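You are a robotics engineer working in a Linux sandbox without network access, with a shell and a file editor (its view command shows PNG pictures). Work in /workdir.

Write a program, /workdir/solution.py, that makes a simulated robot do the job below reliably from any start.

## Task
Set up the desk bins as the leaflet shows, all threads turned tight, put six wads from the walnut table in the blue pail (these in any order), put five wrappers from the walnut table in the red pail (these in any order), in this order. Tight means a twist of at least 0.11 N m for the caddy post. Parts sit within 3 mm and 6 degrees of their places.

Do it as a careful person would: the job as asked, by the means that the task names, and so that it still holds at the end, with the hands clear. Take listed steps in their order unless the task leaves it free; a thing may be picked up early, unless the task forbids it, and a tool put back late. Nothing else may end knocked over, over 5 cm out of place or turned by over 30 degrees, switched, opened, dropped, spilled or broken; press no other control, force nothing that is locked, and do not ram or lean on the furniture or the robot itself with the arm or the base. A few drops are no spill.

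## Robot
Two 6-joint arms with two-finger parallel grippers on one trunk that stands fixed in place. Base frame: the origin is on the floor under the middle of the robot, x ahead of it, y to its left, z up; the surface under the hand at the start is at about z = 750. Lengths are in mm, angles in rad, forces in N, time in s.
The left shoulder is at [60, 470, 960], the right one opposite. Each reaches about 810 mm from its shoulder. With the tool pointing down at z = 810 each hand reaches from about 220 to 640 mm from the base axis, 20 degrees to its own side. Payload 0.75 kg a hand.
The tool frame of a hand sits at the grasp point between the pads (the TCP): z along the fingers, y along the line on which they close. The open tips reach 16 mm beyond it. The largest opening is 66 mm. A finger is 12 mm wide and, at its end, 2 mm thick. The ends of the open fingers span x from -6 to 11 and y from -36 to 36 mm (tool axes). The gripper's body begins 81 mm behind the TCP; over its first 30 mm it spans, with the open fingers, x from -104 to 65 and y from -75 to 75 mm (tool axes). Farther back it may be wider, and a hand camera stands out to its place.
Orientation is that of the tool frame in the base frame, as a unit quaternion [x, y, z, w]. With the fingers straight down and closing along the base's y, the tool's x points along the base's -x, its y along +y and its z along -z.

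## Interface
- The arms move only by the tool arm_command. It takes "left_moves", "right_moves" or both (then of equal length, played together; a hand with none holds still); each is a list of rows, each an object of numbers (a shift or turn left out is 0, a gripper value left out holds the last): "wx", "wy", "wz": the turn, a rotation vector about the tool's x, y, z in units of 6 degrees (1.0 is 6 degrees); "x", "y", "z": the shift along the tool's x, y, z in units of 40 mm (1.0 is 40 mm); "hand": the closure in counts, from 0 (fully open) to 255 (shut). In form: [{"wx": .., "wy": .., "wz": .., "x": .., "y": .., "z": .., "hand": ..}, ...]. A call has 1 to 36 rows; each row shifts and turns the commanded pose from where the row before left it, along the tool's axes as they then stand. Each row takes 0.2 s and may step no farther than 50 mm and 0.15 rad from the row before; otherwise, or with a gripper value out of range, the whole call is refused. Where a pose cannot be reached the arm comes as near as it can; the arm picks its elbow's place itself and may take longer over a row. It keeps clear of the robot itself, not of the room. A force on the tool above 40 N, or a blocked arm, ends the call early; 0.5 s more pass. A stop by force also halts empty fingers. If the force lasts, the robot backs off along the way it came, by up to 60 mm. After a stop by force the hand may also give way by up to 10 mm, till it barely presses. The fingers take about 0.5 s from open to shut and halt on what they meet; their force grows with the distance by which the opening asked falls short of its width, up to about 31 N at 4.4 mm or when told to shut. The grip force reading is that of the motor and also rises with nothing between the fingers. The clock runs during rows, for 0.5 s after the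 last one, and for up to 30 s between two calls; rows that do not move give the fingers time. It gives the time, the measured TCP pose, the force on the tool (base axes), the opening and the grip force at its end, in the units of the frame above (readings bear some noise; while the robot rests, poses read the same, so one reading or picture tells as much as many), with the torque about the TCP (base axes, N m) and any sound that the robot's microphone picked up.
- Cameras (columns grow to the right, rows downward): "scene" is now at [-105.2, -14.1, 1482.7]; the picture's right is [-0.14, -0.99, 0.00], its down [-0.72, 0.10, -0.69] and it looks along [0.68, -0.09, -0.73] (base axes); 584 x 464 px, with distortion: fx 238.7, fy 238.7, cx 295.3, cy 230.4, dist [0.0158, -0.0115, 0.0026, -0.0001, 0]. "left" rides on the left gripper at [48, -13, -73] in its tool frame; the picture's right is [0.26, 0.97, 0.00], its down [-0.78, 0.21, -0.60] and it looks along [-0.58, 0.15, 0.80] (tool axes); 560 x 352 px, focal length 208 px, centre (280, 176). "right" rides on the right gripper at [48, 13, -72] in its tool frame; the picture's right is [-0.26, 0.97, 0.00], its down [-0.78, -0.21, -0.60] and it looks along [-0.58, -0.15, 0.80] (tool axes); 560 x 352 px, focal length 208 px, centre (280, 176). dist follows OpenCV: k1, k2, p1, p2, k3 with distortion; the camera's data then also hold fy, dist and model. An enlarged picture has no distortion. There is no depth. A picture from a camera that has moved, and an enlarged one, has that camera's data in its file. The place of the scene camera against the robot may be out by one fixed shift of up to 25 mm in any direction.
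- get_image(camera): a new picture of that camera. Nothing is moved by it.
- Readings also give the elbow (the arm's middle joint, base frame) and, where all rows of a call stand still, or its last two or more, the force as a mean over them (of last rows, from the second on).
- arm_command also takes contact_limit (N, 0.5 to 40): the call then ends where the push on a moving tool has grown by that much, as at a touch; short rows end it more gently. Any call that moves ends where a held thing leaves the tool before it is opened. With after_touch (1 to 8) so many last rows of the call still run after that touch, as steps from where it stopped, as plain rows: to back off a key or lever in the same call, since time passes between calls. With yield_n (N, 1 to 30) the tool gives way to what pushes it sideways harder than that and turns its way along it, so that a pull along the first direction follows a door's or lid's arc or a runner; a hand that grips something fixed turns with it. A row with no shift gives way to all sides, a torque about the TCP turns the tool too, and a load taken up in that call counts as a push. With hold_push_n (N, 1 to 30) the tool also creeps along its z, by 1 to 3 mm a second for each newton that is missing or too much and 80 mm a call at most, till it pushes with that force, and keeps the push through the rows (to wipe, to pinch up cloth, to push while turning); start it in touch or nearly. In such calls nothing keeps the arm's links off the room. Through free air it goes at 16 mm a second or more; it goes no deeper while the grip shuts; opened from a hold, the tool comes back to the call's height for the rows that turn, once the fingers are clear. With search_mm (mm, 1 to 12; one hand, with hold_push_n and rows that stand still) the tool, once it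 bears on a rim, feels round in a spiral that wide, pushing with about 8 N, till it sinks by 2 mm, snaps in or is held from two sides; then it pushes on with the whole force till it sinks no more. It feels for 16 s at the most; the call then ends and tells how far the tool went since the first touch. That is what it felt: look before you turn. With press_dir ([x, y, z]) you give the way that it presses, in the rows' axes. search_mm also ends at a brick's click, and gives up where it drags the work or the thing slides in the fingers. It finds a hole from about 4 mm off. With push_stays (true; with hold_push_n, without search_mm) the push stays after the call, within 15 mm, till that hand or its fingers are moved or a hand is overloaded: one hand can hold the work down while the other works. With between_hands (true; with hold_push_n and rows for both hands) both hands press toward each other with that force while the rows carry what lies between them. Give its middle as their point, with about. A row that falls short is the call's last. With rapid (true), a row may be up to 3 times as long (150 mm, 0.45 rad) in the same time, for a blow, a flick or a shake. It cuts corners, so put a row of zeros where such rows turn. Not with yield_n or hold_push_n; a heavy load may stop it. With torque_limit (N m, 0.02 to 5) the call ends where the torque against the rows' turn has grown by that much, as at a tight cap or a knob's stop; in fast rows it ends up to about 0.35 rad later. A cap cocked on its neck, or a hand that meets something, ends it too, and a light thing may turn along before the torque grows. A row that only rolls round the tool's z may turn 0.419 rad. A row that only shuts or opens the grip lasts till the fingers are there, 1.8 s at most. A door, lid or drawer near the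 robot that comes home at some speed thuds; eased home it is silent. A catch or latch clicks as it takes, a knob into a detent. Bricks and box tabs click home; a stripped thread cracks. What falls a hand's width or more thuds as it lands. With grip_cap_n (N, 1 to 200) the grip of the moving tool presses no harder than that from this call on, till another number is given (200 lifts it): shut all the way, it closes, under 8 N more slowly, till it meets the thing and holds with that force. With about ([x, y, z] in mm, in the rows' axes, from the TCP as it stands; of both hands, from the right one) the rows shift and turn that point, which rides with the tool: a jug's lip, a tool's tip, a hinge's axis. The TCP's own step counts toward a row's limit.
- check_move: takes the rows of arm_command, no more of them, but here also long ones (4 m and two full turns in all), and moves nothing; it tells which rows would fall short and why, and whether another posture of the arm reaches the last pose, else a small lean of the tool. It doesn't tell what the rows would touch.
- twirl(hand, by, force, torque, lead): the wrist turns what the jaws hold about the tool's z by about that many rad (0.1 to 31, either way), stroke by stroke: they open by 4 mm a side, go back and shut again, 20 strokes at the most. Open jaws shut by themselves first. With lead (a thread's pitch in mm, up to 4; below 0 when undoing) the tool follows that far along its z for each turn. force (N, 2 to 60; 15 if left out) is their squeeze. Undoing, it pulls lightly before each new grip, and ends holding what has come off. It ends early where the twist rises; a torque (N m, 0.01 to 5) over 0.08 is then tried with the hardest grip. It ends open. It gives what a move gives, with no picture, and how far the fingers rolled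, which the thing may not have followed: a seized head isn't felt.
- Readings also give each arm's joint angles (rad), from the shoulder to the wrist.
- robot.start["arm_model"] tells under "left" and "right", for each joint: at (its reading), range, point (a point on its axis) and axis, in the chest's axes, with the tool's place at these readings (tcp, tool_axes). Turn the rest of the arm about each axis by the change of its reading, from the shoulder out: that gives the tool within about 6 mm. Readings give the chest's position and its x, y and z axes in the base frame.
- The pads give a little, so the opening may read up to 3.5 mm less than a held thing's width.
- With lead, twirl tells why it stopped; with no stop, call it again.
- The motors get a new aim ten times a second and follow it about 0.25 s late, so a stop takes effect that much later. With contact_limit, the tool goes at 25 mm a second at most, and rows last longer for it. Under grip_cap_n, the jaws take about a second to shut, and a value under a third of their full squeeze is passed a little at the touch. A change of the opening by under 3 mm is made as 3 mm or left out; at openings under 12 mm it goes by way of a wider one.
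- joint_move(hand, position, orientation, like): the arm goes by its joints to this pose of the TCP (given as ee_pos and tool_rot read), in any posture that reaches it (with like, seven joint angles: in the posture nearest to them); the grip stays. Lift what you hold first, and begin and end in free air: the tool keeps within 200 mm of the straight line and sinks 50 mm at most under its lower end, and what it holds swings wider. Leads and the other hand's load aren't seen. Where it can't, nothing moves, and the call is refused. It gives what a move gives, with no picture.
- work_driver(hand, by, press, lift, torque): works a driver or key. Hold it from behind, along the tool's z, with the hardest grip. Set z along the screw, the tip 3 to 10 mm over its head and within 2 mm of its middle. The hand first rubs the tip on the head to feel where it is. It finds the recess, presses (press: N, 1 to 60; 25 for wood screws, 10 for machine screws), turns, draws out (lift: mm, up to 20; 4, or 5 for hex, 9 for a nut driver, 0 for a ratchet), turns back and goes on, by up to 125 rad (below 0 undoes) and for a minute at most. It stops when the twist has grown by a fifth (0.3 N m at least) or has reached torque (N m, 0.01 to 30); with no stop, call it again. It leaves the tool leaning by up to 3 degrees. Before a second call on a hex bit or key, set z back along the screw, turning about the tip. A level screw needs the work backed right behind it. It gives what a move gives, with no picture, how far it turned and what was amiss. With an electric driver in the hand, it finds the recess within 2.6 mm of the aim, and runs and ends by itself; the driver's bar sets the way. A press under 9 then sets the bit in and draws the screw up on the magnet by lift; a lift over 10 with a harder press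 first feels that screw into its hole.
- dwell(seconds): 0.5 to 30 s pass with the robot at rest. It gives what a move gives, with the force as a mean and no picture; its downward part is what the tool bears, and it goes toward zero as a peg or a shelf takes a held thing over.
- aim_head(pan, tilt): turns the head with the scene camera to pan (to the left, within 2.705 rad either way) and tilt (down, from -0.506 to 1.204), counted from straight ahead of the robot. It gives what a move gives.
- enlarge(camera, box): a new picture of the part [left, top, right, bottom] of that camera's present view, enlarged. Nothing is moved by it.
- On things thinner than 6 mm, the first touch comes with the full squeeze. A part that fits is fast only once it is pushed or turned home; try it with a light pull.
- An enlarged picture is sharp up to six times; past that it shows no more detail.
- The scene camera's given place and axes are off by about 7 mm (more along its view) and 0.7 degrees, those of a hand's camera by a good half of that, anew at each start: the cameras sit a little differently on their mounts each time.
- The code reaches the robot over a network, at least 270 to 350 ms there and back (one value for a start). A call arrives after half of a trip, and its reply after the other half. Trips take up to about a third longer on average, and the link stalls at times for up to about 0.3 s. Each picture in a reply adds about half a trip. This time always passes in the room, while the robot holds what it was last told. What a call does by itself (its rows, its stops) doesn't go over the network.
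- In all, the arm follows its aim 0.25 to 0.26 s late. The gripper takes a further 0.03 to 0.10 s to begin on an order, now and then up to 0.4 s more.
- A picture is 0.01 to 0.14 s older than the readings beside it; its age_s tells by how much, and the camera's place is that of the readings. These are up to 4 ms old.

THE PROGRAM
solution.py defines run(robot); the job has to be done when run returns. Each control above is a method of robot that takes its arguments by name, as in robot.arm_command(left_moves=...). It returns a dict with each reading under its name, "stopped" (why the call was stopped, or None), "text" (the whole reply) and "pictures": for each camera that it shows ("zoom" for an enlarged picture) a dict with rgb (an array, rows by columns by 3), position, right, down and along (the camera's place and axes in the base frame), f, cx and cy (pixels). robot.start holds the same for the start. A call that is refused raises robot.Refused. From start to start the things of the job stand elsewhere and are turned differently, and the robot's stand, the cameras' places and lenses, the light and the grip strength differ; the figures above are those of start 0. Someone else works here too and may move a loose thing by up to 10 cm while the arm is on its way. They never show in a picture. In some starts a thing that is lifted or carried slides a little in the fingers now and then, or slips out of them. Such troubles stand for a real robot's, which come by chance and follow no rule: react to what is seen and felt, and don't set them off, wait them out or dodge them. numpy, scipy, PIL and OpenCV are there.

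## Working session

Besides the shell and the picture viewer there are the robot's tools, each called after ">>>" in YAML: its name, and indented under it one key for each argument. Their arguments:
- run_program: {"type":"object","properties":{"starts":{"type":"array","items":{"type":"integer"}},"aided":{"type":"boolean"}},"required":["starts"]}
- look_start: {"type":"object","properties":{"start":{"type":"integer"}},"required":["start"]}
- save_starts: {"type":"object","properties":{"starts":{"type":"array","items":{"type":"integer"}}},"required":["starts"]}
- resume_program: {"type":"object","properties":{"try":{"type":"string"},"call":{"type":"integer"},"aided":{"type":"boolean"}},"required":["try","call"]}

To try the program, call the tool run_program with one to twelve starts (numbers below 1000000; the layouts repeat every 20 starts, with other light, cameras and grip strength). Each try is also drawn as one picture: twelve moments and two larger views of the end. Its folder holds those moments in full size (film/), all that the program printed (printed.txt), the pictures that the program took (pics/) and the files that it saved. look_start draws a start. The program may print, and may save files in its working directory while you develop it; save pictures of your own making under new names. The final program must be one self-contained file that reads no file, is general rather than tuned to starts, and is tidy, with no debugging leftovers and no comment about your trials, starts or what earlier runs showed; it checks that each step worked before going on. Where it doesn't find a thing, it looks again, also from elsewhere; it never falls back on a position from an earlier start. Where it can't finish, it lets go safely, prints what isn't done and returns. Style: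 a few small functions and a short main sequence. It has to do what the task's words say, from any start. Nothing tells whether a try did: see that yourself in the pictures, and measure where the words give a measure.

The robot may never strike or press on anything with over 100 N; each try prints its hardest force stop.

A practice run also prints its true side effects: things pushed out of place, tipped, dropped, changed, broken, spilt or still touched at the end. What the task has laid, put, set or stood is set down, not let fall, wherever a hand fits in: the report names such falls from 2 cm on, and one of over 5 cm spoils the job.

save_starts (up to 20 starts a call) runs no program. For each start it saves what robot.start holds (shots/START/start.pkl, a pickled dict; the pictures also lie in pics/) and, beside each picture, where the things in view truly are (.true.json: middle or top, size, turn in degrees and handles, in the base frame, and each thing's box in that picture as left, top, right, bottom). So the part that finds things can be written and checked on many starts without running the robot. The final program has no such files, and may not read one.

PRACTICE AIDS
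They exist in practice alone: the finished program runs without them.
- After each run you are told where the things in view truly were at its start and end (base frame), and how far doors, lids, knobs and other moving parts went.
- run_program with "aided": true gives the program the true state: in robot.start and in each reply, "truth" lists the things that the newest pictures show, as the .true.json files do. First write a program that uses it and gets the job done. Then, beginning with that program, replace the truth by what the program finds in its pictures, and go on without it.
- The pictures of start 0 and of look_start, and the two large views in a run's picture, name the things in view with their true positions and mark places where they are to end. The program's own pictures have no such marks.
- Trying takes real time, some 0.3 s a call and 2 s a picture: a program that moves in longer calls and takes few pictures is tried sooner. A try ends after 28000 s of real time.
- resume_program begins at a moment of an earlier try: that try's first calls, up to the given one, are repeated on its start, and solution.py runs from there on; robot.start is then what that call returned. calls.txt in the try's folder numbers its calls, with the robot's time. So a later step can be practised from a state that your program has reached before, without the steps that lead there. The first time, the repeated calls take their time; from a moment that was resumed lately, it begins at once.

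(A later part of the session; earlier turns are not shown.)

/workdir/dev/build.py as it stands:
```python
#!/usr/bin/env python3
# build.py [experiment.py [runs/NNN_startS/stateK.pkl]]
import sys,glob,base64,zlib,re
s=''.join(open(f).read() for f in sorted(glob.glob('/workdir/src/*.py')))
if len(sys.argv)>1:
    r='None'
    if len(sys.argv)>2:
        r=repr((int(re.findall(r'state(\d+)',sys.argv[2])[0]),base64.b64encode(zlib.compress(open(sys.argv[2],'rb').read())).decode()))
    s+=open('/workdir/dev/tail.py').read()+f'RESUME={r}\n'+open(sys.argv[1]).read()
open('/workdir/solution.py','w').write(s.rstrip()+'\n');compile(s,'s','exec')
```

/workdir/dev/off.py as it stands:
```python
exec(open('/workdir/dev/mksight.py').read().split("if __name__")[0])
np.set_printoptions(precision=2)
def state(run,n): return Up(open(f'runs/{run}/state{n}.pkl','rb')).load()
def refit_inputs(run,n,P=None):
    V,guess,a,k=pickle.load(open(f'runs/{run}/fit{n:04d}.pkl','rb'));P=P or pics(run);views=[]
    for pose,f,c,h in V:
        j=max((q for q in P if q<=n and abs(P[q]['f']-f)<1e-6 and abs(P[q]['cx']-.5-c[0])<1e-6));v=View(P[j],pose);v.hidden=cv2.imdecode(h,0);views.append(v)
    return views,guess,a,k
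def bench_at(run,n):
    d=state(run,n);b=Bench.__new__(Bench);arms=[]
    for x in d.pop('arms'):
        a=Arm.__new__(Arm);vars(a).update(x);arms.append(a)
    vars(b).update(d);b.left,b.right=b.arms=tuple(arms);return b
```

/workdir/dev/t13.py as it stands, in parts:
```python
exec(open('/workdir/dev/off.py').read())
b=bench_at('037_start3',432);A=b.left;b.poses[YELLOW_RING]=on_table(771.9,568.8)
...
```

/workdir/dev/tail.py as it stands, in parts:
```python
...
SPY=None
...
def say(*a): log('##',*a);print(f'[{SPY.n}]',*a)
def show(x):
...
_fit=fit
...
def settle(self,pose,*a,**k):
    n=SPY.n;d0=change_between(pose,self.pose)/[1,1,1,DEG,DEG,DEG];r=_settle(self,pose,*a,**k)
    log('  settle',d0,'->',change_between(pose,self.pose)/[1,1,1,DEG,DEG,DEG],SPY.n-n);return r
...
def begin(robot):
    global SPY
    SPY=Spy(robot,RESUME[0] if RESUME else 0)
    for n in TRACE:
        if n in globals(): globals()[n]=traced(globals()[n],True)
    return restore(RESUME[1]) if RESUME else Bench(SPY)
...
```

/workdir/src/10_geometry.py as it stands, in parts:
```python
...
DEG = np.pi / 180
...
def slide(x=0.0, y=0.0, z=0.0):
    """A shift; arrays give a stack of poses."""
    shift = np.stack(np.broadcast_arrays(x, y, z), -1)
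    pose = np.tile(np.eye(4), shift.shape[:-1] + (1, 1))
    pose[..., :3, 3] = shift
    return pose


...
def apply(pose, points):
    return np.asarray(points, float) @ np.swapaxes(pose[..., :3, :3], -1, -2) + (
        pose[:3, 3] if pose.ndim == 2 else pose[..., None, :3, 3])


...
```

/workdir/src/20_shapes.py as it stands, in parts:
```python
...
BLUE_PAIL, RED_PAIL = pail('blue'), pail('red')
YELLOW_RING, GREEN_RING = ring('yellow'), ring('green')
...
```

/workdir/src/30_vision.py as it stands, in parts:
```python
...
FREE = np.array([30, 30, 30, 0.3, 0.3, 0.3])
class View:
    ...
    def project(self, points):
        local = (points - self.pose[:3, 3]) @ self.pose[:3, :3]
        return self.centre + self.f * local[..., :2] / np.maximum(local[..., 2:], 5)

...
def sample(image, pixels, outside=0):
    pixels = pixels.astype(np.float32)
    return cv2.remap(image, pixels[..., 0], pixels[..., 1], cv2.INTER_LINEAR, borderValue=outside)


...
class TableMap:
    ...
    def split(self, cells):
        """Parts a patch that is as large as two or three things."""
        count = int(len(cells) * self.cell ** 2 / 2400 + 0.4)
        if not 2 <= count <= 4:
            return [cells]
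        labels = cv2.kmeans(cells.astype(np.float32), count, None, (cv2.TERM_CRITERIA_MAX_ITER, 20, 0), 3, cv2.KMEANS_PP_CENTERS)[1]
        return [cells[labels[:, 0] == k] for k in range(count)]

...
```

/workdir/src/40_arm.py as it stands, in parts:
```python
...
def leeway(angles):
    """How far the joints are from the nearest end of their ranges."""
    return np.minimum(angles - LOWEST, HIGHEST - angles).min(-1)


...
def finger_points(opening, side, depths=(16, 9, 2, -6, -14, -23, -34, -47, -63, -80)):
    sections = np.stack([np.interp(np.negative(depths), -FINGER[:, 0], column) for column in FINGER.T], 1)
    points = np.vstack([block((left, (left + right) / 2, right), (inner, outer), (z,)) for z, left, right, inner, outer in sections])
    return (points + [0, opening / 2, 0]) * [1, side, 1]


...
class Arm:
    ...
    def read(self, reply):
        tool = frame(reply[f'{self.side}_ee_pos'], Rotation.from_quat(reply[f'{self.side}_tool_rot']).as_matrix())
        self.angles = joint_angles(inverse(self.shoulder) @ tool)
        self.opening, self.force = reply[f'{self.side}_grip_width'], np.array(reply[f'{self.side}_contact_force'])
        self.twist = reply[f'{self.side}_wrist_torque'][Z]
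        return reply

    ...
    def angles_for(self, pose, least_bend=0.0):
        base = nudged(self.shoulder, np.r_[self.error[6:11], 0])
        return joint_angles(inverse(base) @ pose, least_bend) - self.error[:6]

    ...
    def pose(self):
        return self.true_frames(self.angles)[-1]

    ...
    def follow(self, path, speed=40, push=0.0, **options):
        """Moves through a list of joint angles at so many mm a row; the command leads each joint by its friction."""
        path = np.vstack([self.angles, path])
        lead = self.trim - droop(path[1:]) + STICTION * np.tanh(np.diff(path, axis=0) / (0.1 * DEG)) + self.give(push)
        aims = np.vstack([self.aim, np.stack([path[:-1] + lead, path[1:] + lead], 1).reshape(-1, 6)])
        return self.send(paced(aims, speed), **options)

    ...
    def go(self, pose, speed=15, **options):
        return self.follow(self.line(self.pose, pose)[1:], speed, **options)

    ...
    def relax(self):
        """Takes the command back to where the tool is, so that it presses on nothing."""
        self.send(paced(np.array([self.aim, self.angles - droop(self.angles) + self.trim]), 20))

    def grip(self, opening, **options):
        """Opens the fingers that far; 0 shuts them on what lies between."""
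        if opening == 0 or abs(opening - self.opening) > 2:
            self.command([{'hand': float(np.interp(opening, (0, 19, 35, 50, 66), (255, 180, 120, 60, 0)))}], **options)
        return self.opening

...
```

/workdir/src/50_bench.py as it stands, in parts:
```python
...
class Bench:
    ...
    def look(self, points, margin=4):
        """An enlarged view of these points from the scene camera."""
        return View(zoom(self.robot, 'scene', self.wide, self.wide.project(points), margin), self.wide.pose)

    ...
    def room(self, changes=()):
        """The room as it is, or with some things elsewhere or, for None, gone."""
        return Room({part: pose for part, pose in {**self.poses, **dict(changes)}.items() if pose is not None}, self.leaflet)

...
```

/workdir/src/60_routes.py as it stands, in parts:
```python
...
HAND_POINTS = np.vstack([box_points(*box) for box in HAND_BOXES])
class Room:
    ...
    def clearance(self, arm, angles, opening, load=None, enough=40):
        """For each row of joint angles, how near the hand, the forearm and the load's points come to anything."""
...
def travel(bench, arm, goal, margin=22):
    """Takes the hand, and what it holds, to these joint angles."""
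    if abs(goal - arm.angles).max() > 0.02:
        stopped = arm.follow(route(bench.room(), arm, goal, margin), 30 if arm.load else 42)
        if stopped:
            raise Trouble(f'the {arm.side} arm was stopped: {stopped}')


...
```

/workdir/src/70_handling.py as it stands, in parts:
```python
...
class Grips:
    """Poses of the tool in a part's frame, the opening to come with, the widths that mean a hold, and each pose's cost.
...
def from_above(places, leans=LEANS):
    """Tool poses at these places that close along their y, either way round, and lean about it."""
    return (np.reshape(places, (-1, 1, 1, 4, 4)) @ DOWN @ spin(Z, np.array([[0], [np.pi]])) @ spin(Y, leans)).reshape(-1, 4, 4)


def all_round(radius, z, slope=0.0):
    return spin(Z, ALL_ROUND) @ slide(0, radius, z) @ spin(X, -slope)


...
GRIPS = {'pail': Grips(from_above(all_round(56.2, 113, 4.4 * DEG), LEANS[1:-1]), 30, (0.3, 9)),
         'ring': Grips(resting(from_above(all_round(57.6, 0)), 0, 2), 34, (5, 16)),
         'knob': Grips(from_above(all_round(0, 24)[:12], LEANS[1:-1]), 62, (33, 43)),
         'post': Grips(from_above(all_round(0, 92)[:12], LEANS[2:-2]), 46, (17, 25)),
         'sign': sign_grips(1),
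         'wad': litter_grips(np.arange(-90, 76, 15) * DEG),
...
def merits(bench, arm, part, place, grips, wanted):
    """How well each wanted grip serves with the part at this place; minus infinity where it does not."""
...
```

View /tmp/m.png

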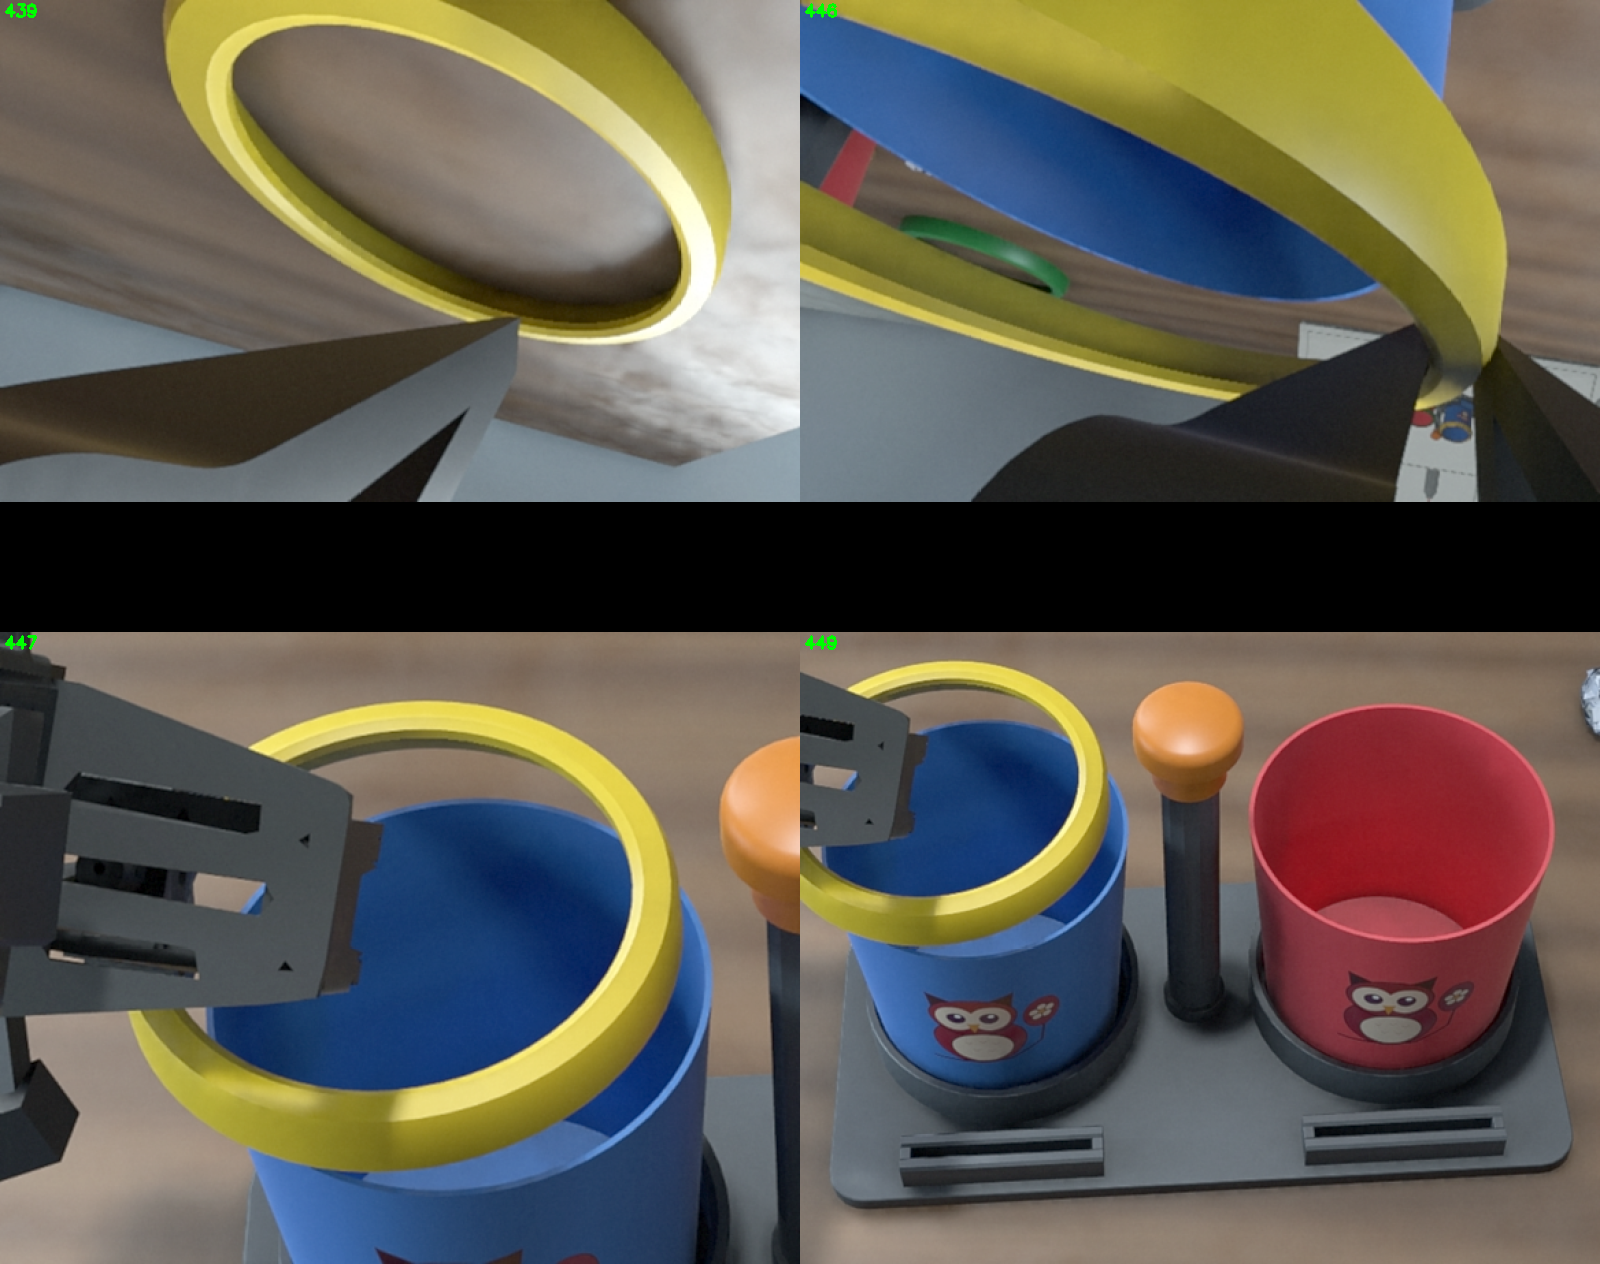

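```bash
cd /workdir && cat dev/mksight.py | head -40; cat > dev/t14.py <<'E'
exec(open('/workdir/dev/off.py').read())
views,guess,a,k=refit_inputs('038_start3',439)
v=views[0];pose,share=_fit([(v,YELLOW_RING)],guess,FREE);print(pose,share)
# unwrap: for a cylinder of radius r, image as function of angle and z
out=[]
for r in (52.4,):
    A,Zs=np.meshgrid(np.arange(0,360,.25)*DEG,np.arange(22,-4,-.1))
    P=np.stack([r*np.cos(A),r*np.sin(A),Zs],-1)
    im=sample(v.rgb,v.project(apply(pose,P)))
    im=(255*(im/255)**.7).astype(np.uint8)[:,:,::-1].copy()
    for z in range(0,21,2):
        y=int((22-z)*10);cv2.putText(im,str(z),(2,y+4),0,.4,(0,0,255));im[y,30::6]=(0,0,255)
    out.append(im)
cv2.imwrite('/tmp/u.png',cv2.resize(np.vstack(out),None,fx=1.1,fy=2.5))
E
python3 dev/t14.py
```

```text
exec(open('/workdir/dev/lib.py').read())
import json,os
exec(open('/workdir/dev/tail.py').read().replace("open('trace.txt','w')","open('/dev/null','w')"));fit=_fit
def pics(run):
    calls=[int(l.split()[0]) for l in open(f'runs/{run}/calls.txt') if 'enlarge' in l]
    P=sorted(glob.glob(f'runs/{run}/pics/*_zoom.png'),key=lambda f:int(os.path.basename(f).split('_')[0]))
    out={}
    for c,f in zip(calls[len(calls)-len(P):],P):
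        j=json.load(open(f[:-4]+'.json'));j['rgb']=cv2.imread(f)[:,:,::-1].copy();out[c]=j
    return out
if __name__=='__main__':
  D=[]
  for run,st in (('023_start0',198),('023_start4',322),('023_start2',50),('015_start0',49),('013_start4',None),('012_start7',None)):
    fs=glob.glob(f'runs/{run}/state*.pkl')
    if not fs: continue
    d=Up(open(f'runs/{run}/state{st}.pkl' if st else fs[0],'rb')).load();P=pics(run)
    for x in d['arms']:
        x.pop('wide');x.pop('robot');L=[]
        for ang,seen,true in x['sightings']:
            cam=x['shoulder']@joint_frames(ang)[-1]@x['given_mount']
            c=min(P,key=lambda c:np.linalg.norm(np.array(P[c]['position'])-cam[:3,3]));L.append((c,P[c]))
        D.append((run,x,L))
  pickle.dump(D,open('dev/sight023.pkl','wb'));print([(r,x['side'],len(L)) for r,x,L in D])
[[  1.    -0.     0.   779.2 ]
 [ -0.     1.     0.   573.06]
 [ -0.    -0.     1.   750.47]
 [  0.     0.     0.     1.  ]] 0.8857142857142857
```

View /tmp/u.png

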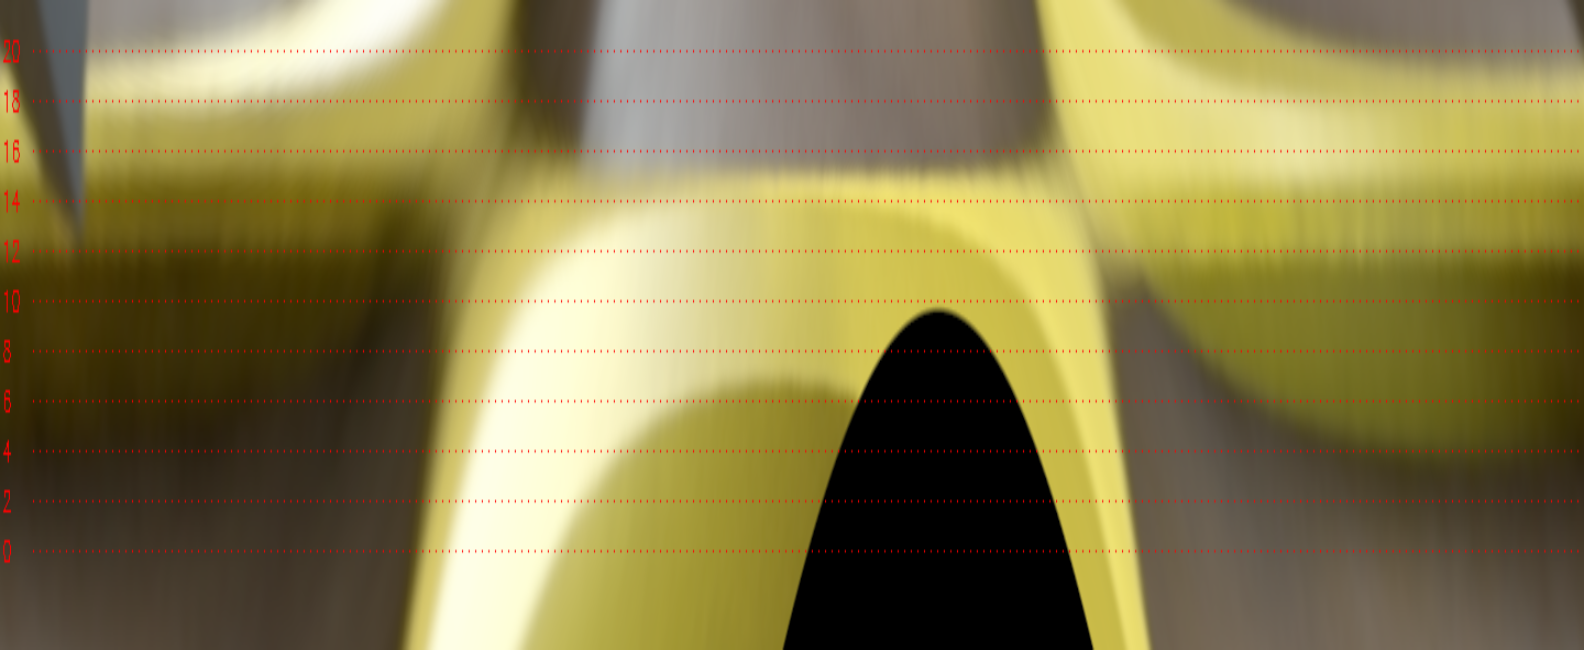

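View /workdir/runs/038_start3/film.png

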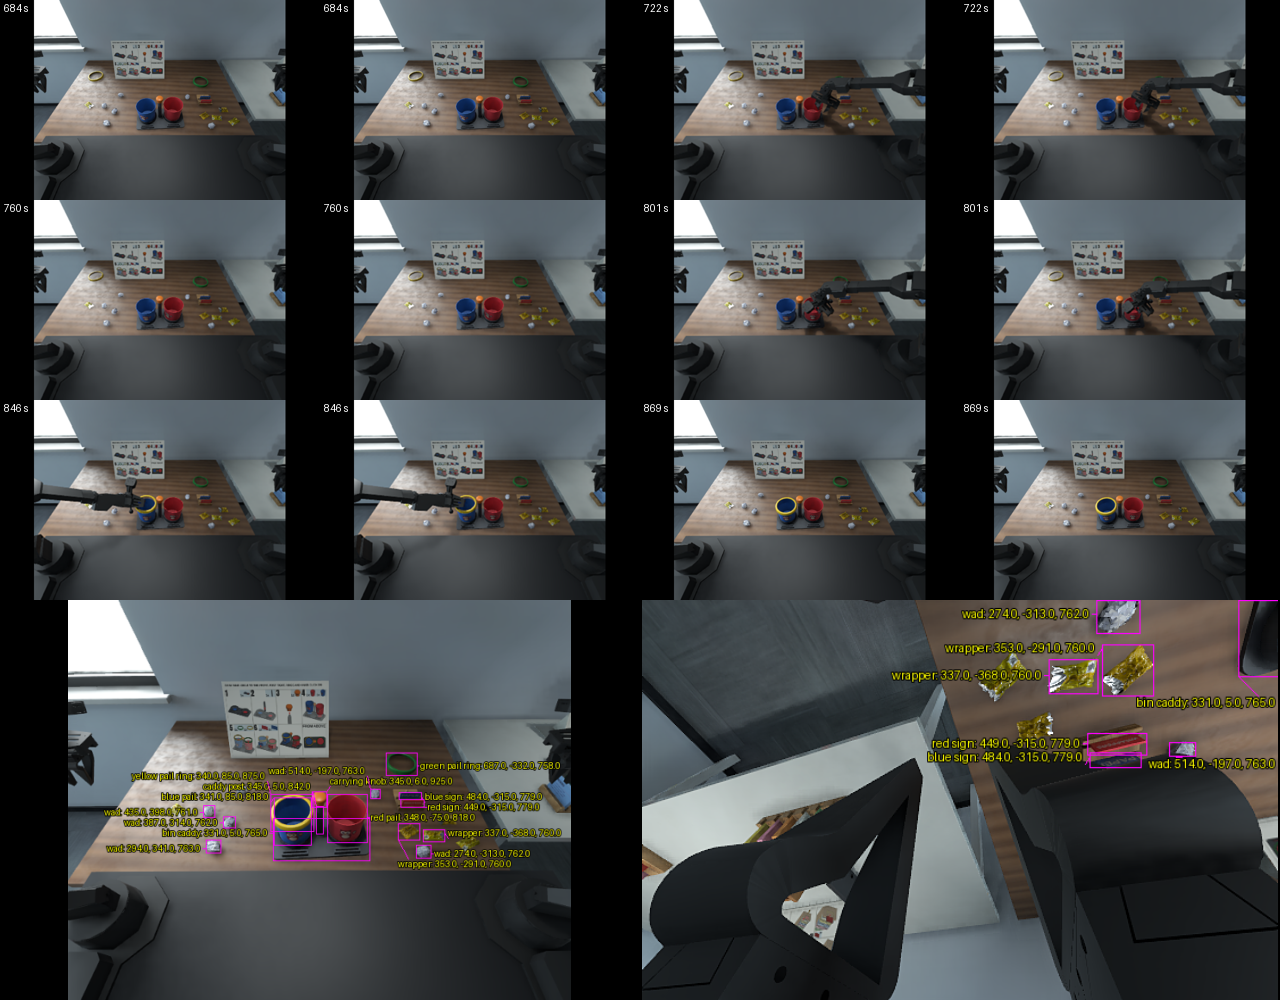

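```bash
cd /workdir && cat > dev/x3.py <<'E'
def snd(): return SPY.last.get('heard') or [l for l in SPY.last['text'].split('\n') if 'heard' in l]
def pair(b,R):
    G=GRIPS['ring'];pl=b.poses[R];n=len(G.poses)
    m=[merits(b,a,R,pl,G,np.ones(n))-G.costs for a in b.arms]
    pts=np.vstack([HAND_POINTS,finger_points(34,1)[::3],finger_points(34,-1)[::3]])
    from scipy.spatial import cKDTree
    best=[]
    for i in np.flatnonzero(np.isfinite(m[0])):
        T=cKDTree(apply(pl@G.poses[i],pts))
        for j in np.flatnonzero(np.isfinite(m[1])):
            if np.linalg.norm(G.poses[i][:2,3]+G.poses[j][:2,3])<12:
                d=T.query(apply(pl@G.poses[j],pts))[0].min()
                best.append((min(d,45)/10+m[0][i]+m[1][j],d,i,j))
    return max(best)
def run(robot):
  try:
    b=begin(robot);R=YELLOW_RING
    s,d,i,j=pair(b,R);G=GRIPS['ring'];pl=b.poses[R];say(s,d,show(pl@G.poses[i]),show(pl@G.poses[j]))
    for a,k in ((b.right,j),(b.left,i)):
        tool=slide(z=3)@pl@G.poses[k];a.grip(34);travel(b,a,a.angles_for(tool@slide(z=-60)));a.go(tool@slide(z=-25));a.settle(tool@slide(z=-25));a.go(tool,8);a.grip(0,grip_cap_n=200);a.hold=a.angles.copy();say(a.side,a.opening,a.force)
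    for F in (6,12,17,22,27):
        for a in b.arms:
            st=a.follow([a.hold],5,push=F);say(F,a.side,a.pose[:3,3],a.force,snd(),st)
    b.look(apply(pl,R.corners*1.5))
    for a in b.arms: a.relax()
    for a in b.arms: a.grip(34);a.go(a.pose@slide(z=-50));say(snd())
  except SystemExit: pass
E
cat > dev/t15.py <<'E'
exec(open('/workdir/dev/off.py').read())
exec(open('/workdir/dev/x3.py').read())
b=bench_at('038_start3',470);print(b.mounted and [p.name for p in b.mounted]);s,d,i,j=pair(b,YELLOW_RING);G=GRIPS['ring'];pl=b.poses[YELLOW_RING];print(s,d,pl@G.poses[i],pl@G.poses[j],sep='\n')
E
python3 dev/t15.py && python3 dev/build.py dev/x3.py runs/038_start3/state470.pkl
```

```text
['blue pail', 'knob', 'yellow ring', 'red pail', 'post']
5.663091142178329
39.29737571133889
[[  0.58   0.75  -0.33 397.82]
 [  0.65  -0.67  -0.37  49.55]
 [ -0.5    0.    -0.87 885.86]
 [  0.     0.     0.     1.  ]]
[[ -0.51  -0.75   0.43 312.  ]
 [ -0.57   0.67   0.48 126.39]
 [ -0.64   0.    -0.77 885.4 ]
 [  0.     0.     0.     1.  ]]
```

>>> resume_program:
  try: "038_start3"
  call: 470

```text
start 3: the program ran to its end; ended at 917 s after 31 calls; force stops 0; side effects: none; picture: runs/041_start3/film.png
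truly, at the start (base frame, mm): bin caddy middle [616.0, 103.0, 765.0], turned -85.0 degrees; blue pail middle [640.0, 370.0, 810.0], turned -84.0 degrees; blue sign middle [485.0, -315.0, 779.0], turned -90.0 degrees; red pail middle [687.0, -163.0, 810.0], turned -101.0 degrees; red sign middle [450.0, -315.0, 779.0], turned -90.0 degrees; caddy post middle [520.0, -315.0, 834.0], turned 90.0 degrees; carrying knob middle [576.0, 491.0, 767.0], turned -90.0 degrees; yellow pail ring middle [767.0, 570.0, 758.0], turned -134.0 degrees; green pail ring middle [687.0, -332.0, 758.0], turned -107.0 degrees; wad middle [535.0, 302.0, 763.0], turned -100.0 degrees; wad middle [294.0, 55.0, 763.0], turned 72.0 degrees; wad middle [569.0, -139.0, 763.0], turned -7.0 degrees; wad middle [387.0, 314.0, 762.0], turned 172.0 degrees; wad middle [435.0, 398.0, 761.0], turned -159.0 degrees; wad middle [274.0, -313.0, 762.0], turned -61.0 degrees; wrapper middle [448.0, 513.0, 760.0], turned -126.0 degrees
truly, at the end (base frame, mm): bin caddy middle [331.0, 5.0, 765.0], turned -87.0 degrees; blue pail middle [339.0, 86.0, 818.0], turned -85.0 degrees; red pail middle [348.0, -75.0, 818.0], turned -88.0 degrees; caddy post middle [345.0, 5.0, 842.0], turned -162.0 degrees; carrying knob middle [345.0, 6.0, 925.0], turned 3.0 degrees; yellow pail ring middle [339.0, 86.0, 874.0], turned -157.0 degrees; green pail ring middle [687.0, -332.0, 758.0], turned -107.0 degrees; wad middle [294.0, 341.0, 763.0], turned 64.0 degrees; wad middle [435.0, 398.0, 761.0], turned -159.0 degrees; wad middle [387.0, 314.0, 762.0], turned 172.0 degrees; wad middle [274.0, -313.0, 762.0], turned -61.0 degrees; wrapper middle [337.0, -368.0, 760.0], turned -99.0 degrees; wrapper middle [353.0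, -291.0, 760.0], turned -60.0 degrees; wrapper middle [309.0, -468.0, 759.0], turned -63.0 degrees; wrapper middle [448.0, 513.0, 760.0], turned -126.0 degrees; wad middle [535.0, 302.0, 763.0], turned -100.0 degrees
[474] 5.663091440201552 39.29737571133888 <[397.9  49.4 885.4] y48.1 t40.0> <[312.1 126.3 885.9] y-131.9 t30.0>
[480] right 9.2 [-1.2 -6.1  0.7]
[484] left 9.5 [-1.5  0.9  1.6]
[485] 6 left [397.5  49.3 886.2] [ 2.8 -1.6  7.1] [] None
[486] 6 right [311.4 127.2 888.9] [2.8 6.3 9.4] [] None
[487] 12 left [397.2  49.5 886.1] [ 3.8 -4.3  9.3] [] None
[488] 12 right [310.6 127.1 888.7] [-1.6 -2.3  9.4] [] None
[489] 17 left [398.   49.4 884.9] [-2.   0.4 17.4] snap None
[490] 17 right [310.8 126.3 887.9] [-0.5  0.6 13.9] [] None
[491] 22 left [397.3  50.1 885. ] [ 6.5 -9.3 16.9] [] None
[492] 22 right [309.7 127.  887.2] [-0.5 -0.8 18.5] [] None
[493] 27 left [397.1  50.4 884.7] [-3.  -0.7 25.7] [] None
[494] 27 right [309.2 126.7 886.5] [ 1.8  5.6 21.3] [] None
[499] []
[501] []
```

```bash
cd /workdir && cat > dev/x3.py <<'E'
def snd(): return SPY.last.get('heard') or [l for l in SPY.last['text'].split('\n') if 'heard' in l]
def plan(b,R,a):
    G=Grips(from_above(all_round(0,16-24)[:12],np.zeros(1)),66,(0,0));pl=b.poses[R]
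    an=a.angles_for(pl@G.poses);gap=b.room({R:None,BLUE_PAIL:None}).clearance(a,an,66,enough=20)
    m=gap/20+np.minimum(leeway(an),.3);return pl@G.poses[m.argmax()],gap[m.argmax()],m
def run(robot):
  try:
    b=begin(robot);R=YELLOW_RING;a=b.left
    tool,gap,m=plan(b,R,a);say(show(tool),gap)
    a.grip(66);travel(b,a,a.angles_for(tool@slide(z=-50)));a.go(tool@slide(z=-22));a.settle(tool@slide(z=-22))
    for z in (-14,-9,-4,1,6):
        a.go(tool@slide(z=z),4);say(z,a.pose[:3,3],a.force,a.opening)
        if a.force[2]>4: break
    hold=a.angles_for(tool@slide(z=z))
    for F in (6,12,17,22,27,32):
        st=a.follow([hold],5,push=F);say(F,a.side,a.pose[:3,3],a.force,a.opening,snd(),st)
        if snd(): break
    b.look(apply(b.poses[R],R.corners*1.5))
    a.relax();a.grip(40);a.go(a.pose@slide(z=-60));say(snd())
  except SystemExit: pass
E
cat > dev/t15.py <<'E'
exec(open('/workdir/dev/off.py').read())
exec(open('/workdir/dev/x3.py').read())
b=bench_at('038_start3',470);print(plan(b,YELLOW_RING,b.left))
E
python3 dev/t15.py && python3 dev/build.py dev/x3.py runs/038_start3/state470.pkl
```

```text
(array([[ -0.06,   1.  ,   0.  , 354.91],
       [  1.  ,   0.06,  -0.  ,  87.97],
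       [ -0.  ,   0.  ,  -1.  , 858.  ],
       [  0.  ,   0.  ,   0.  ,   1.  ]]), np.float32(19.0), array([ 1.25, -0.15,  1.25, -0.36,  1.25, -0.62,  0.84, -0.27,  0.14, -0.15, -0.05, -0.05, -0.05, -0.05, -0.05, -0.05, -0.05,  0.14,  0.08,  0.84, -0.2 ,  1.25, -0.2 ,  1.25]))
```

>>> resume_program:
  try: "038_start3"
  call: 470

```text
start 3: the program ran to its end; ended at 892 s after 19 calls; force stops 0; side effects: none; picture: runs/042_start3/film.png
truly, at the start (base frame, mm): bin caddy middle [616.0, 103.0, 765.0], turned -85.0 degrees; blue pail middle [640.0, 370.0, 810.0], turned -84.0 degrees; blue sign middle [485.0, -315.0, 779.0], turned -90.0 degrees; red pail middle [687.0, -163.0, 810.0], turned -101.0 degrees; red sign middle [450.0, -315.0, 779.0], turned -90.0 degrees; caddy post middle [520.0, -315.0, 834.0], turned 90.0 degrees; carrying knob middle [576.0, 491.0, 767.0], turned -90.0 degrees; yellow pail ring middle [767.0, 570.0, 758.0], turned -134.0 degrees; green pail ring middle [687.0, -332.0, 758.0], turned -107.0 degrees; wad middle [535.0, 302.0, 763.0], turned -100.0 degrees; wad middle [294.0, 55.0, 763.0], turned 72.0 degrees; wad middle [569.0, -139.0, 763.0], turned -7.0 degrees; wad middle [387.0, 314.0, 762.0], turned 172.0 degrees; wad middle [435.0, 398.0, 761.0], turned -159.0 degrees; wad middle [274.0, -313.0, 762.0], turned -61.0 degrees; wrapper middle [448.0, 513.0, 760.0], turned -126.0 degrees
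truly, at the end (base frame, mm): bin caddy middle [331.0, 5.0, 765.0], turned -87.0 degrees; blue pail middle [340.0, 86.0, 818.0], turned -85.0 degrees; blue sign middle [484.0, -315.0, 779.0], turned -90.0 degrees; red pail middle [348.0, -75.0, 818.0], turned -88.0 degrees; red sign middle [449.0, -315.0, 779.0], turned -90.0 degrees; caddy post middle [345.0, 5.0, 842.0], turned -162.0 degrees; carrying knob middle [345.0, 6.0, 925.0], turned 3.0 degrees; yellow pail ring middle [340.0, 86.0, 874.0], turned -158.0 degrees; green pail ring middle [687.0, -332.0, 758.0], turned -107.0 degrees; wad middle [294.0, 341.0, 763.0], turned 64.0 degrees; wad middle [514.0, -197.0, 763.0], turned -6.0 degrees; wad middle [435.0, 398.0, 761.0], turned -159.0 degrees; wad middle [387.0, 314.0, 762.0], turned 172.0 degrees; wad middle [274.0, -313.0, 762.0], turned -61.0 degrees; wrapper middle [337.0, -368.0, 760.0], turned -99.0 degrees; wrapper middle [353.0, -291.0, 760.0], turned -60.0 degrees
[474] <[355.   87.9 858. ] y93.1 t0.0> 19.0
[478] -14 [354.8  88.5 870.6] [-0.4 -0.1  1.1] 66.0
[479] -9 [354.8  88.3 867.2] [-0.2  0.5  2. ] 66.0
[480] -4 [354.8  88.  864.2] [ 0.3 -0.7  5.5] 65.6
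[481] 6 left [355.1  88.  863.1] [-1.2  2.1 10.5] 65.1 [] None
[482] 12 left [355.3  88.  862.1] [-0.3 -0.5 15.4] 64.7 [] None
[483] 17 left [355.2  88.2 861.7] [ 0.8  0.1 17.5] 64.5 [] None
[484] 22 left [354.6  88.3 861. ] [ 3.4 -4.6 21.4] 64.2 [] None
[485] 27 left [354.7  88.3 860.3] [ 1.6 -4.6 21. ] 64.0 snap None
[489] []
```

```bash
cd /workdir && cat dev/mock.py dev/m1.py dev/lib.py; python3 - <<'E'
import pickle
L=pickle.load(open('/workdir/dev/layouts.pkl','rb'));print(type(L),len(L));k=list(L)[0] if isinstance(L,dict) else 0;print(L[k])
E
```

```text
exec(open('/workdir/dev/lib.py').read())
import traceback
LAY=pickle.load(open('/workdir/dev/layouts.pkl','rb'));START=pickle.load(open('/workdir/shots/0/start.pkl','rb'))
BY={p.name:p for p in (*LOOSE,CADDY,RACK)};EV=[]
def _send(s,aims,**k):
    s.aim=aims[-1];s.angles=s.aim+droop(s.aim)-s.trim;s.calls+=1
def _follow(s,path,speed=0,**k):
    path=np.reshape(path,(-1,6));assert abs(np.diff(np.vstack([s.angles,path]),axis=0)).max()<1.2 or len(path)<3,'jump';s.angles=path[-1];s.calls+=1
def _grip(s,o,**k):
    s.opening=o if o or not s.load else s.want;return s.opening
Arm.press=lambda s,f,rows,**k:s.grip(0) if any("hand" in r for r in rows) else None
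Arm.calls=0;Arm.send=_send;Arm.follow=_follow;Arm.grip=_grip;Arm.settle=lambda s,p,*a,**k:s.go(p);Arm.rest_at=lambda s,a:None;Arm.relax=lambda s:None
examine=lambda b,a,p:True
locate_load=lambda b,a:None
_ci=close_in
def close_in(b,arm,part,grips,grip):
    arm.want=np.mean(grips.widths);EV.append(f"{arm.side[0]}:{part.name.split()[-1][:4]}{np.arccos(-grip[2,2])/DEG:.0f}");return _ci(b,arm,part,grips,grip)
class Map:
    def __init__(s,b):
        v=View(dict(rgb=np.zeros((800,1400,3),np.uint8),f=700,cx=700,cy=400),b.cam);s.cell=1.5
        s.points=np.stack(np.meshgrid(np.arange(*TABLE_X,1.5),np.arange(*TABLE_Y,1.5),[TABLE+12],indexing='ij'),-1)[:,:,0]
        for p,q in b.poses.items(): v.hidden|=v.silhouette(p,q)
        P=s.points;s.bare=(1-cv2.dilate(sample(v.hidden,v.project(P),1),disc(9)))&(P[...,1]>b.ys[0])&(P[...,1]<b.ys[1])&(depth_in(b.leaflet,P.reshape(-1,3)[:,:2]).reshape(P.shape[:2])<0)
    bare_spots=TableMap.bare_spots
def _survey(s): s.map=Map(s)
Bench.survey=_survey;Bench.find_caddy=lambda s,**k:None
def mock(k):
    L=LAY[k];b=Bench(type('R',(),dict(start=START)));b.cam,b.ys,b.leaflet=L['cam'],L['ys'],L['leaflet']
    b.poses={BY.get(n) or scrap(n):q for n,q in L['poses']}
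    for a in b.arms: a.angles=a.home
    b.survey();return b
def trial(k,*steps):
    b=mock(k);EV.clear();t=time.time();r='ok'
    try:
        for f in steps: f(b)
    except Trouble as e: r='TROUBLE '+str(e)
    except Exception: print(traceback.format_exc()[-500:]);raise SystemExit
    print(k,r,f'{time.time()-t:.0f}s',*EV,flush=True);return b
exec(open('/workdir/dev/mock.py').read())
for k in LAY: trial(k,fetch_caddy)
import glob,pickle,sys,time
exec(''.join(open(f).read() for f in sorted(glob.glob('/workdir/src/*.py'))))
np.set_printoptions(suppress=True,linewidth=200,precision=2)
def given(p): return frame(p['position'],np.stack([p['right'],p['down'],p['along']],1))
def overlay(view,items,sc=1.0,g=0.75,raw=None):
    im=cv2.resize((255*(np.clip(view.rgb[:,:,::-1],0,255)/255.)**g).astype(np.uint8),None,fx=sc,fy=sc,interpolation=cv2.INTER_CUBIC)
    for part,pose in items:
        for c,P,n in outline(view,part,pose):
            for u in view.project(apply(pose,P)):
                if np.all(abs(u)<3000): cv2.circle(im,tuple(int(round(k*16)) for k in((u+.5)*sc-.5)),11,(255,255,255) if c!='grey' else (0,255,0),-1,cv2.LINE_AA,4)
    return im
def grid(ims,cols,out='/tmp/m.png'):
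    h=max(i.shape[0] for i in ims);w=max(i.shape[1] for i in ims);M=np.zeros((-(-len(ims)//cols)*h,cols*w,3),np.uint8)
    for k,i in enumerate(ims): M[k//cols*h:k//cols*h+i.shape[0],k%cols*w:k%cols*w+i.shape[1]]=i
    cv2.imwrite(out,M)
NAMES={'bin caddy':CADDY,'blue pail':BLUE_PAIL,'red pail':RED_PAIL,'caddy post':POST,'carrying knob':KNOB,'yellow pail ring':YELLOW_RING,'green pail ring':GREEN_RING,'blue sign':BLUE_SIGN,'red sign':RED_SIGN}
def truepose(t):
    p=NAMES[t['name']];c=t['centre'];return on_table(c[0],c[1],(t['yaw']+0)*DEG,8 if p in(POST,BLUE_SIGN,RED_SIGN) else 0)
<class 'dict'> 12
{'poses': [('caddy', array([[ 3.48994967e-02,  9.99390827e-01,  0.00000000e+00,
         5.80000000e+02],
       [-9.99390827e-01,  3.48994967e-02,  0.00000000e+00,
        -9.90000000e+01],
       [ 0.00000000e+00,  0.00000000e+00,  1.00000000e+00,
         7.50000000e+02],
       [ 0.00000000e+00,  0.00000000e+00,  0.00000000e+00,
         1.00000000e+00]])), ('blue pail', array([[ 9.96803393e-01, -7.98936553e-02,  3.08676931e-11,
         6.64082844e+02],
       [ 7.98936553e-02,  9.96803393e-01,  8.87858416e-10,
         1.39570469e+02],
       [-1.01703275e-10, -8.82554149e-10,  1.00000000e+00,
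         7.50000009e+02],
       [ 0.00000000e+00,  0.00000000e+00,  0.00000000e+00,
         1.00000000e+00]])), ('red pail', array([[ 9.99499535e-01,  3.16335136e-02, -1.60921064e-09,
         6.29598872e+02],
       [-3.16335136e-02,  9.99499535e-01, -2.36471271e-09,
        -3.43218369e+02],
       [ 1.53360111e-09,  2.41443424e-09,  1.00000000e+00,
         7.49999997e+02],
       [ 0.00000000e+00,  0.00000000e+00,  0.00000000e+00,
         1.00000000e+00]])), ('yellow ring', array([[ 9.99864714e-01, -1.64485457e-02, -3.05931614e-09,
         7.49242245e+02],
       [ 1.64485457e-02,  9.99864714e-01,  1.05110510e-09,
         3.00424904e+02],
       [ 3.04161311e-09, -1.10128420e-09,  1.00000000e+00,
         7.49999999e+02],
       [ 0.00000000e+00,  0.00000000e+00,  0.00000000e+00,
         1.00000000e+00]])), ('green ring', array([[ 9.99646320e-01,  2.65938811e-02, -5.47811007e-10,
         6.83707721e+02],
       [-2.65938811e-02,  9.99646320e-01, -4.07568550e-10,
        -5.08837048e+02],
       [ 5.36778428e-10,  4.21992822e-10,  1.00000000e+00,
         7.49999999e+02],
       [ 0.00000000e+00,  0.00000000e+00,  0.00000000e+00,
         1.00000000e+00]])), ('knob', array([[ 9.98834821e-01,  4.82597111e-02, -8.87442633e-11,
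         5.99055299e+02],
       [-4.82597111e-02,  9.98834821e-01,  1.90951875e-10,
         2.66596127e+02],
       [ 9.78561427e-11, -1.86446609e-10,  1.00000000e+00,
         7.49999999e+02],
       [ 0.00000000e+00,  0.00000000e+00,  0.00000000e+00,
         1.00000000e+00]])), ('red sign', array([[-3.72220282e-01,  9.28144419e-01,  1.05529352e-10,
         4.83995166e+02],
       [-9.28144419e-01, -3.72220282e-01,  1.24351861e-10,
        -5.22912112e+02],
       [ 1.54696651e-10, -5.16601945e-11,  1.00000000e+00,
         7.58000000e+02],
       [ 0.00000000e+00,  0.00000000e+00,  0.00000000e+00,
         1.00000000e+00]])), ('blue sign', array([[-3.46971787e-01,  9.37875567e-01,  6.24764052e-11,
         5.16882724e+02],
       [-9.37875567e-01, -3.46971787e-01,  1.14749979e-10,
        -5.36622593e+02],
       [ 1.29298752e-10, -1.87800886e-11,  1.00000000e+00,
         7.58000000e+02],
       [ 0.00000000e+00,  0.00000000e+00,  0.00000000e+00,
         1.00000000e+00]])), ('post', array([[ 9.99875278e-01, -1.57932759e-02, -7.13718931e-10,
         5.48531992e+02],
       [ 1.57932759e-02,  9.99875278e-01, -8.46330638e-10,
        -5.48618441e+02],
       [ 7.26996248e-10,  8.34953122e-10,  1.00000000e+00,
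         7.57999999e+02],
       [ 0.00000000e+00,  0.00000000e+00,  0.00000000e+00,
         1.00000000e+00]])), ('rack', array([[-3.72220282e-01,  9.28144419e-01,  1.05529352e-10,
         5.16480221e+02],
       [-9.28144419e-01, -3.72220282e-01,  1.24351861e-10,
        -5.35939822e+02],
       [ 1.54696651e-10, -5.16601945e-11,  1.00000000e+00,
         7.50000000e+02],
       [ 0.00000000e+00,  0.00000000e+00,  0.00000000e+00,
         1.00000000e+00]])), ('wad', array([[-8.89944131e-01, -4.56069560e-01,  0.00000000e+00,
         2.94932612e+02],
       [ 4.56069560e-01, -8.89944131e-01,  0.00000000e+00,
        -3.37680116e+02],
       [ 0.00000000e+00,  0.00000000e+00,  1.00000000e+00,
         7.50000000e+02],
       [ 0.00000000e+00,  0.00000000e+00,  0.00000000e+00,
         1.00000000e+00]])), ('wrapper', array([[ 5.65006429e-01, -8.25086502e-01,  0.00000000e+00,
         3.45946389e+02],
       [ 8.25086502e-01,  5.65006429e-01,  0.00000000e+00,
        -5.00249453e+02],
       [ 0.00000000e+00,  0.00000000e+00,  1.00000000e+00,
         7.50000000e+02],
       [ 0.00000000e+00,  0.00000000e+00,  0.00000000e+00,
         1.00000000e+00]])), ('wad', array([[-9.39622109e-01,  3.42213812e-01,  0.00000000e+00,
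         3.46907150e+02],
       [-3.42213812e-01, -9.39622109e-01,  0.00000000e+00,
         1.43860973e+02],
       [ 0.00000000e+00,  0.00000000e+00,  1.00000000e+00,
         7.50000000e+02],
       [ 0.00000000e+00,  0.00000000e+00,  0.00000000e+00,
         1.00000000e+00]])), ('wad', array([[-9.91037330e-01, -1.33585220e-01,  0.00000000e+00,
         3.65770294e+02],
       [ 1.33585220e-01, -9.91037330e-01,  0.00000000e+00,
         1.57488849e+01],
       [ 0.00000000e+00,  0.00000000e+00,  1.00000000e+00,
         7.50000000e+02],
       [ 0.00000000e+00,  0.00000000e+00,  0.00000000e+00,
         1.00000000e+00]])), ('wad', array([[-7.38712311e-01, -6.74020861e-01,  0.00000000e+00,
         3.85412821e+02],
       [ 6.74020861e-01, -7.38712311e-01,  0.00000000e+00,
        -3.63316667e+02],
       [ 0.00000000e+00,  0.00000000e+00,  1.00000000e+00,
         7.50000000e+02],
       [ 0.00000000e+00,  0.00000000e+00,  0.00000000e+00,
         1.00000000e+00]])), ('wad', array([[ 2.98554344e-01, -9.54392636e-01,  0.00000000e+00,
         4.27056300e+02],
       [ 9.54392636e-01,  2.98554344e-01,  0.00000000e+00,
         1.48731903e+02],
       [ 0.00000000e+00,  0.00000000e+00,  1.00000000e+00,
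         7.50000000e+02],
       [ 0.00000000e+00,  0.00000000e+00,  0.00000000e+00,
         1.00000000e+00]])), ('wrapper', array([[-4.37725617e-01, -8.99108606e-01,  0.00000000e+00,
         4.33842867e+02],
       [ 8.99108606e-01, -4.37725617e-01,  0.00000000e+00,
        -1.81521361e+02],
       [ 0.00000000e+00,  0.00000000e+00,  1.00000000e+00,
         7.50000000e+02],
       [ 0.00000000e+00,  0.00000000e+00,  0.00000000e+00,
         1.00000000e+00]])), ('wad', array([[-8.85225195e-01, -4.65162717e-01,  0.00000000e+00,
         4.75461278e+02],
       [ 4.65162717e-01, -8.85225195e-01,  0.00000000e+00,
        -3.45997744e+02],
       [ 0.00000000e+00,  0.00000000e+00,  1.00000000e+00,
         7.50000000e+02],
       [ 0.00000000e+00,  0.00000000e+00,  0.00000000e+00,
         1.00000000e+00]])), ('wrapper', array([[-7.11650312e-01,  7.02533866e-01,  0.00000000e+00,
         5.08396291e+02],
       [-7.02533866e-01, -7.11650312e-01,  0.00000000e+00,
         1.56660106e+02],
       [ 0.00000000e+00,  0.00000000e+00,  1.00000000e+00,
         7.50000000e+02],
       [ 0.00000000e+00,  0.00000000e+00,  0.00000000e+00,
         1.00000000e+00]])), ('wrapper', array([[-8.85204789e-01, -4.65201548e-01,  0.00000000e+00,
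         5.02486486e+02],
       [ 4.65201548e-01, -8.85204789e-01,  0.00000000e+00,
         3.73933163e+02],
       [ 0.00000000e+00,  0.00000000e+00,  1.00000000e+00,
         7.50000000e+02],
       [ 0.00000000e+00,  0.00000000e+00,  0.00000000e+00,
         1.00000000e+00]])), ('wrapper', array([[ 2.82282438e-01, -9.59331343e-01,  0.00000000e+00,
         6.94509821e+02],
       [ 9.59331343e-01,  2.82282438e-01,  0.00000000e+00,
        -2.16792485e+02],
       [ 0.00000000e+00,  0.00000000e+00,  1.00000000e+00,
         7.50000000e+02],
       [ 0.00000000e+00,  0.00000000e+00,  0.00000000e+00,
         1.00000000e+00]]))], 'leaflet': array([[ 930. ,    0. ],
       [ 880. ,  100. ],
       [ 775. ,   53. ],
       [ 769. ,   50. ],
       [ 767.5,   48.5],
       [ 760. ,   38. ],
       [ 758.5,   32. ],
       [ 752.5, -322. ],
       [ 841. , -406. ],
       [ 868. , -410.5],
       [ 878.5, -410.5]], dtype=float32), 'cam': array([[ 1.38879648e-03, -7.52569139e-01,  6.58511778e-01,
        -9.97089633e+01],
       [-9.99939507e-01, -8.23023326e-03, -7.29691898e-03,
        -1.05969549e+01],
       [ 1.09111416e-02, -6.58461809e-01, -7.52535045e-01,
         1.45144405e+03],
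       [ 0.00000000e+00,  0.00000000e+00,  0.00000000e+00,
         1.00000000e+00]]), 'ys': (np.float64(-737.5), np.float64(521.0))}
```

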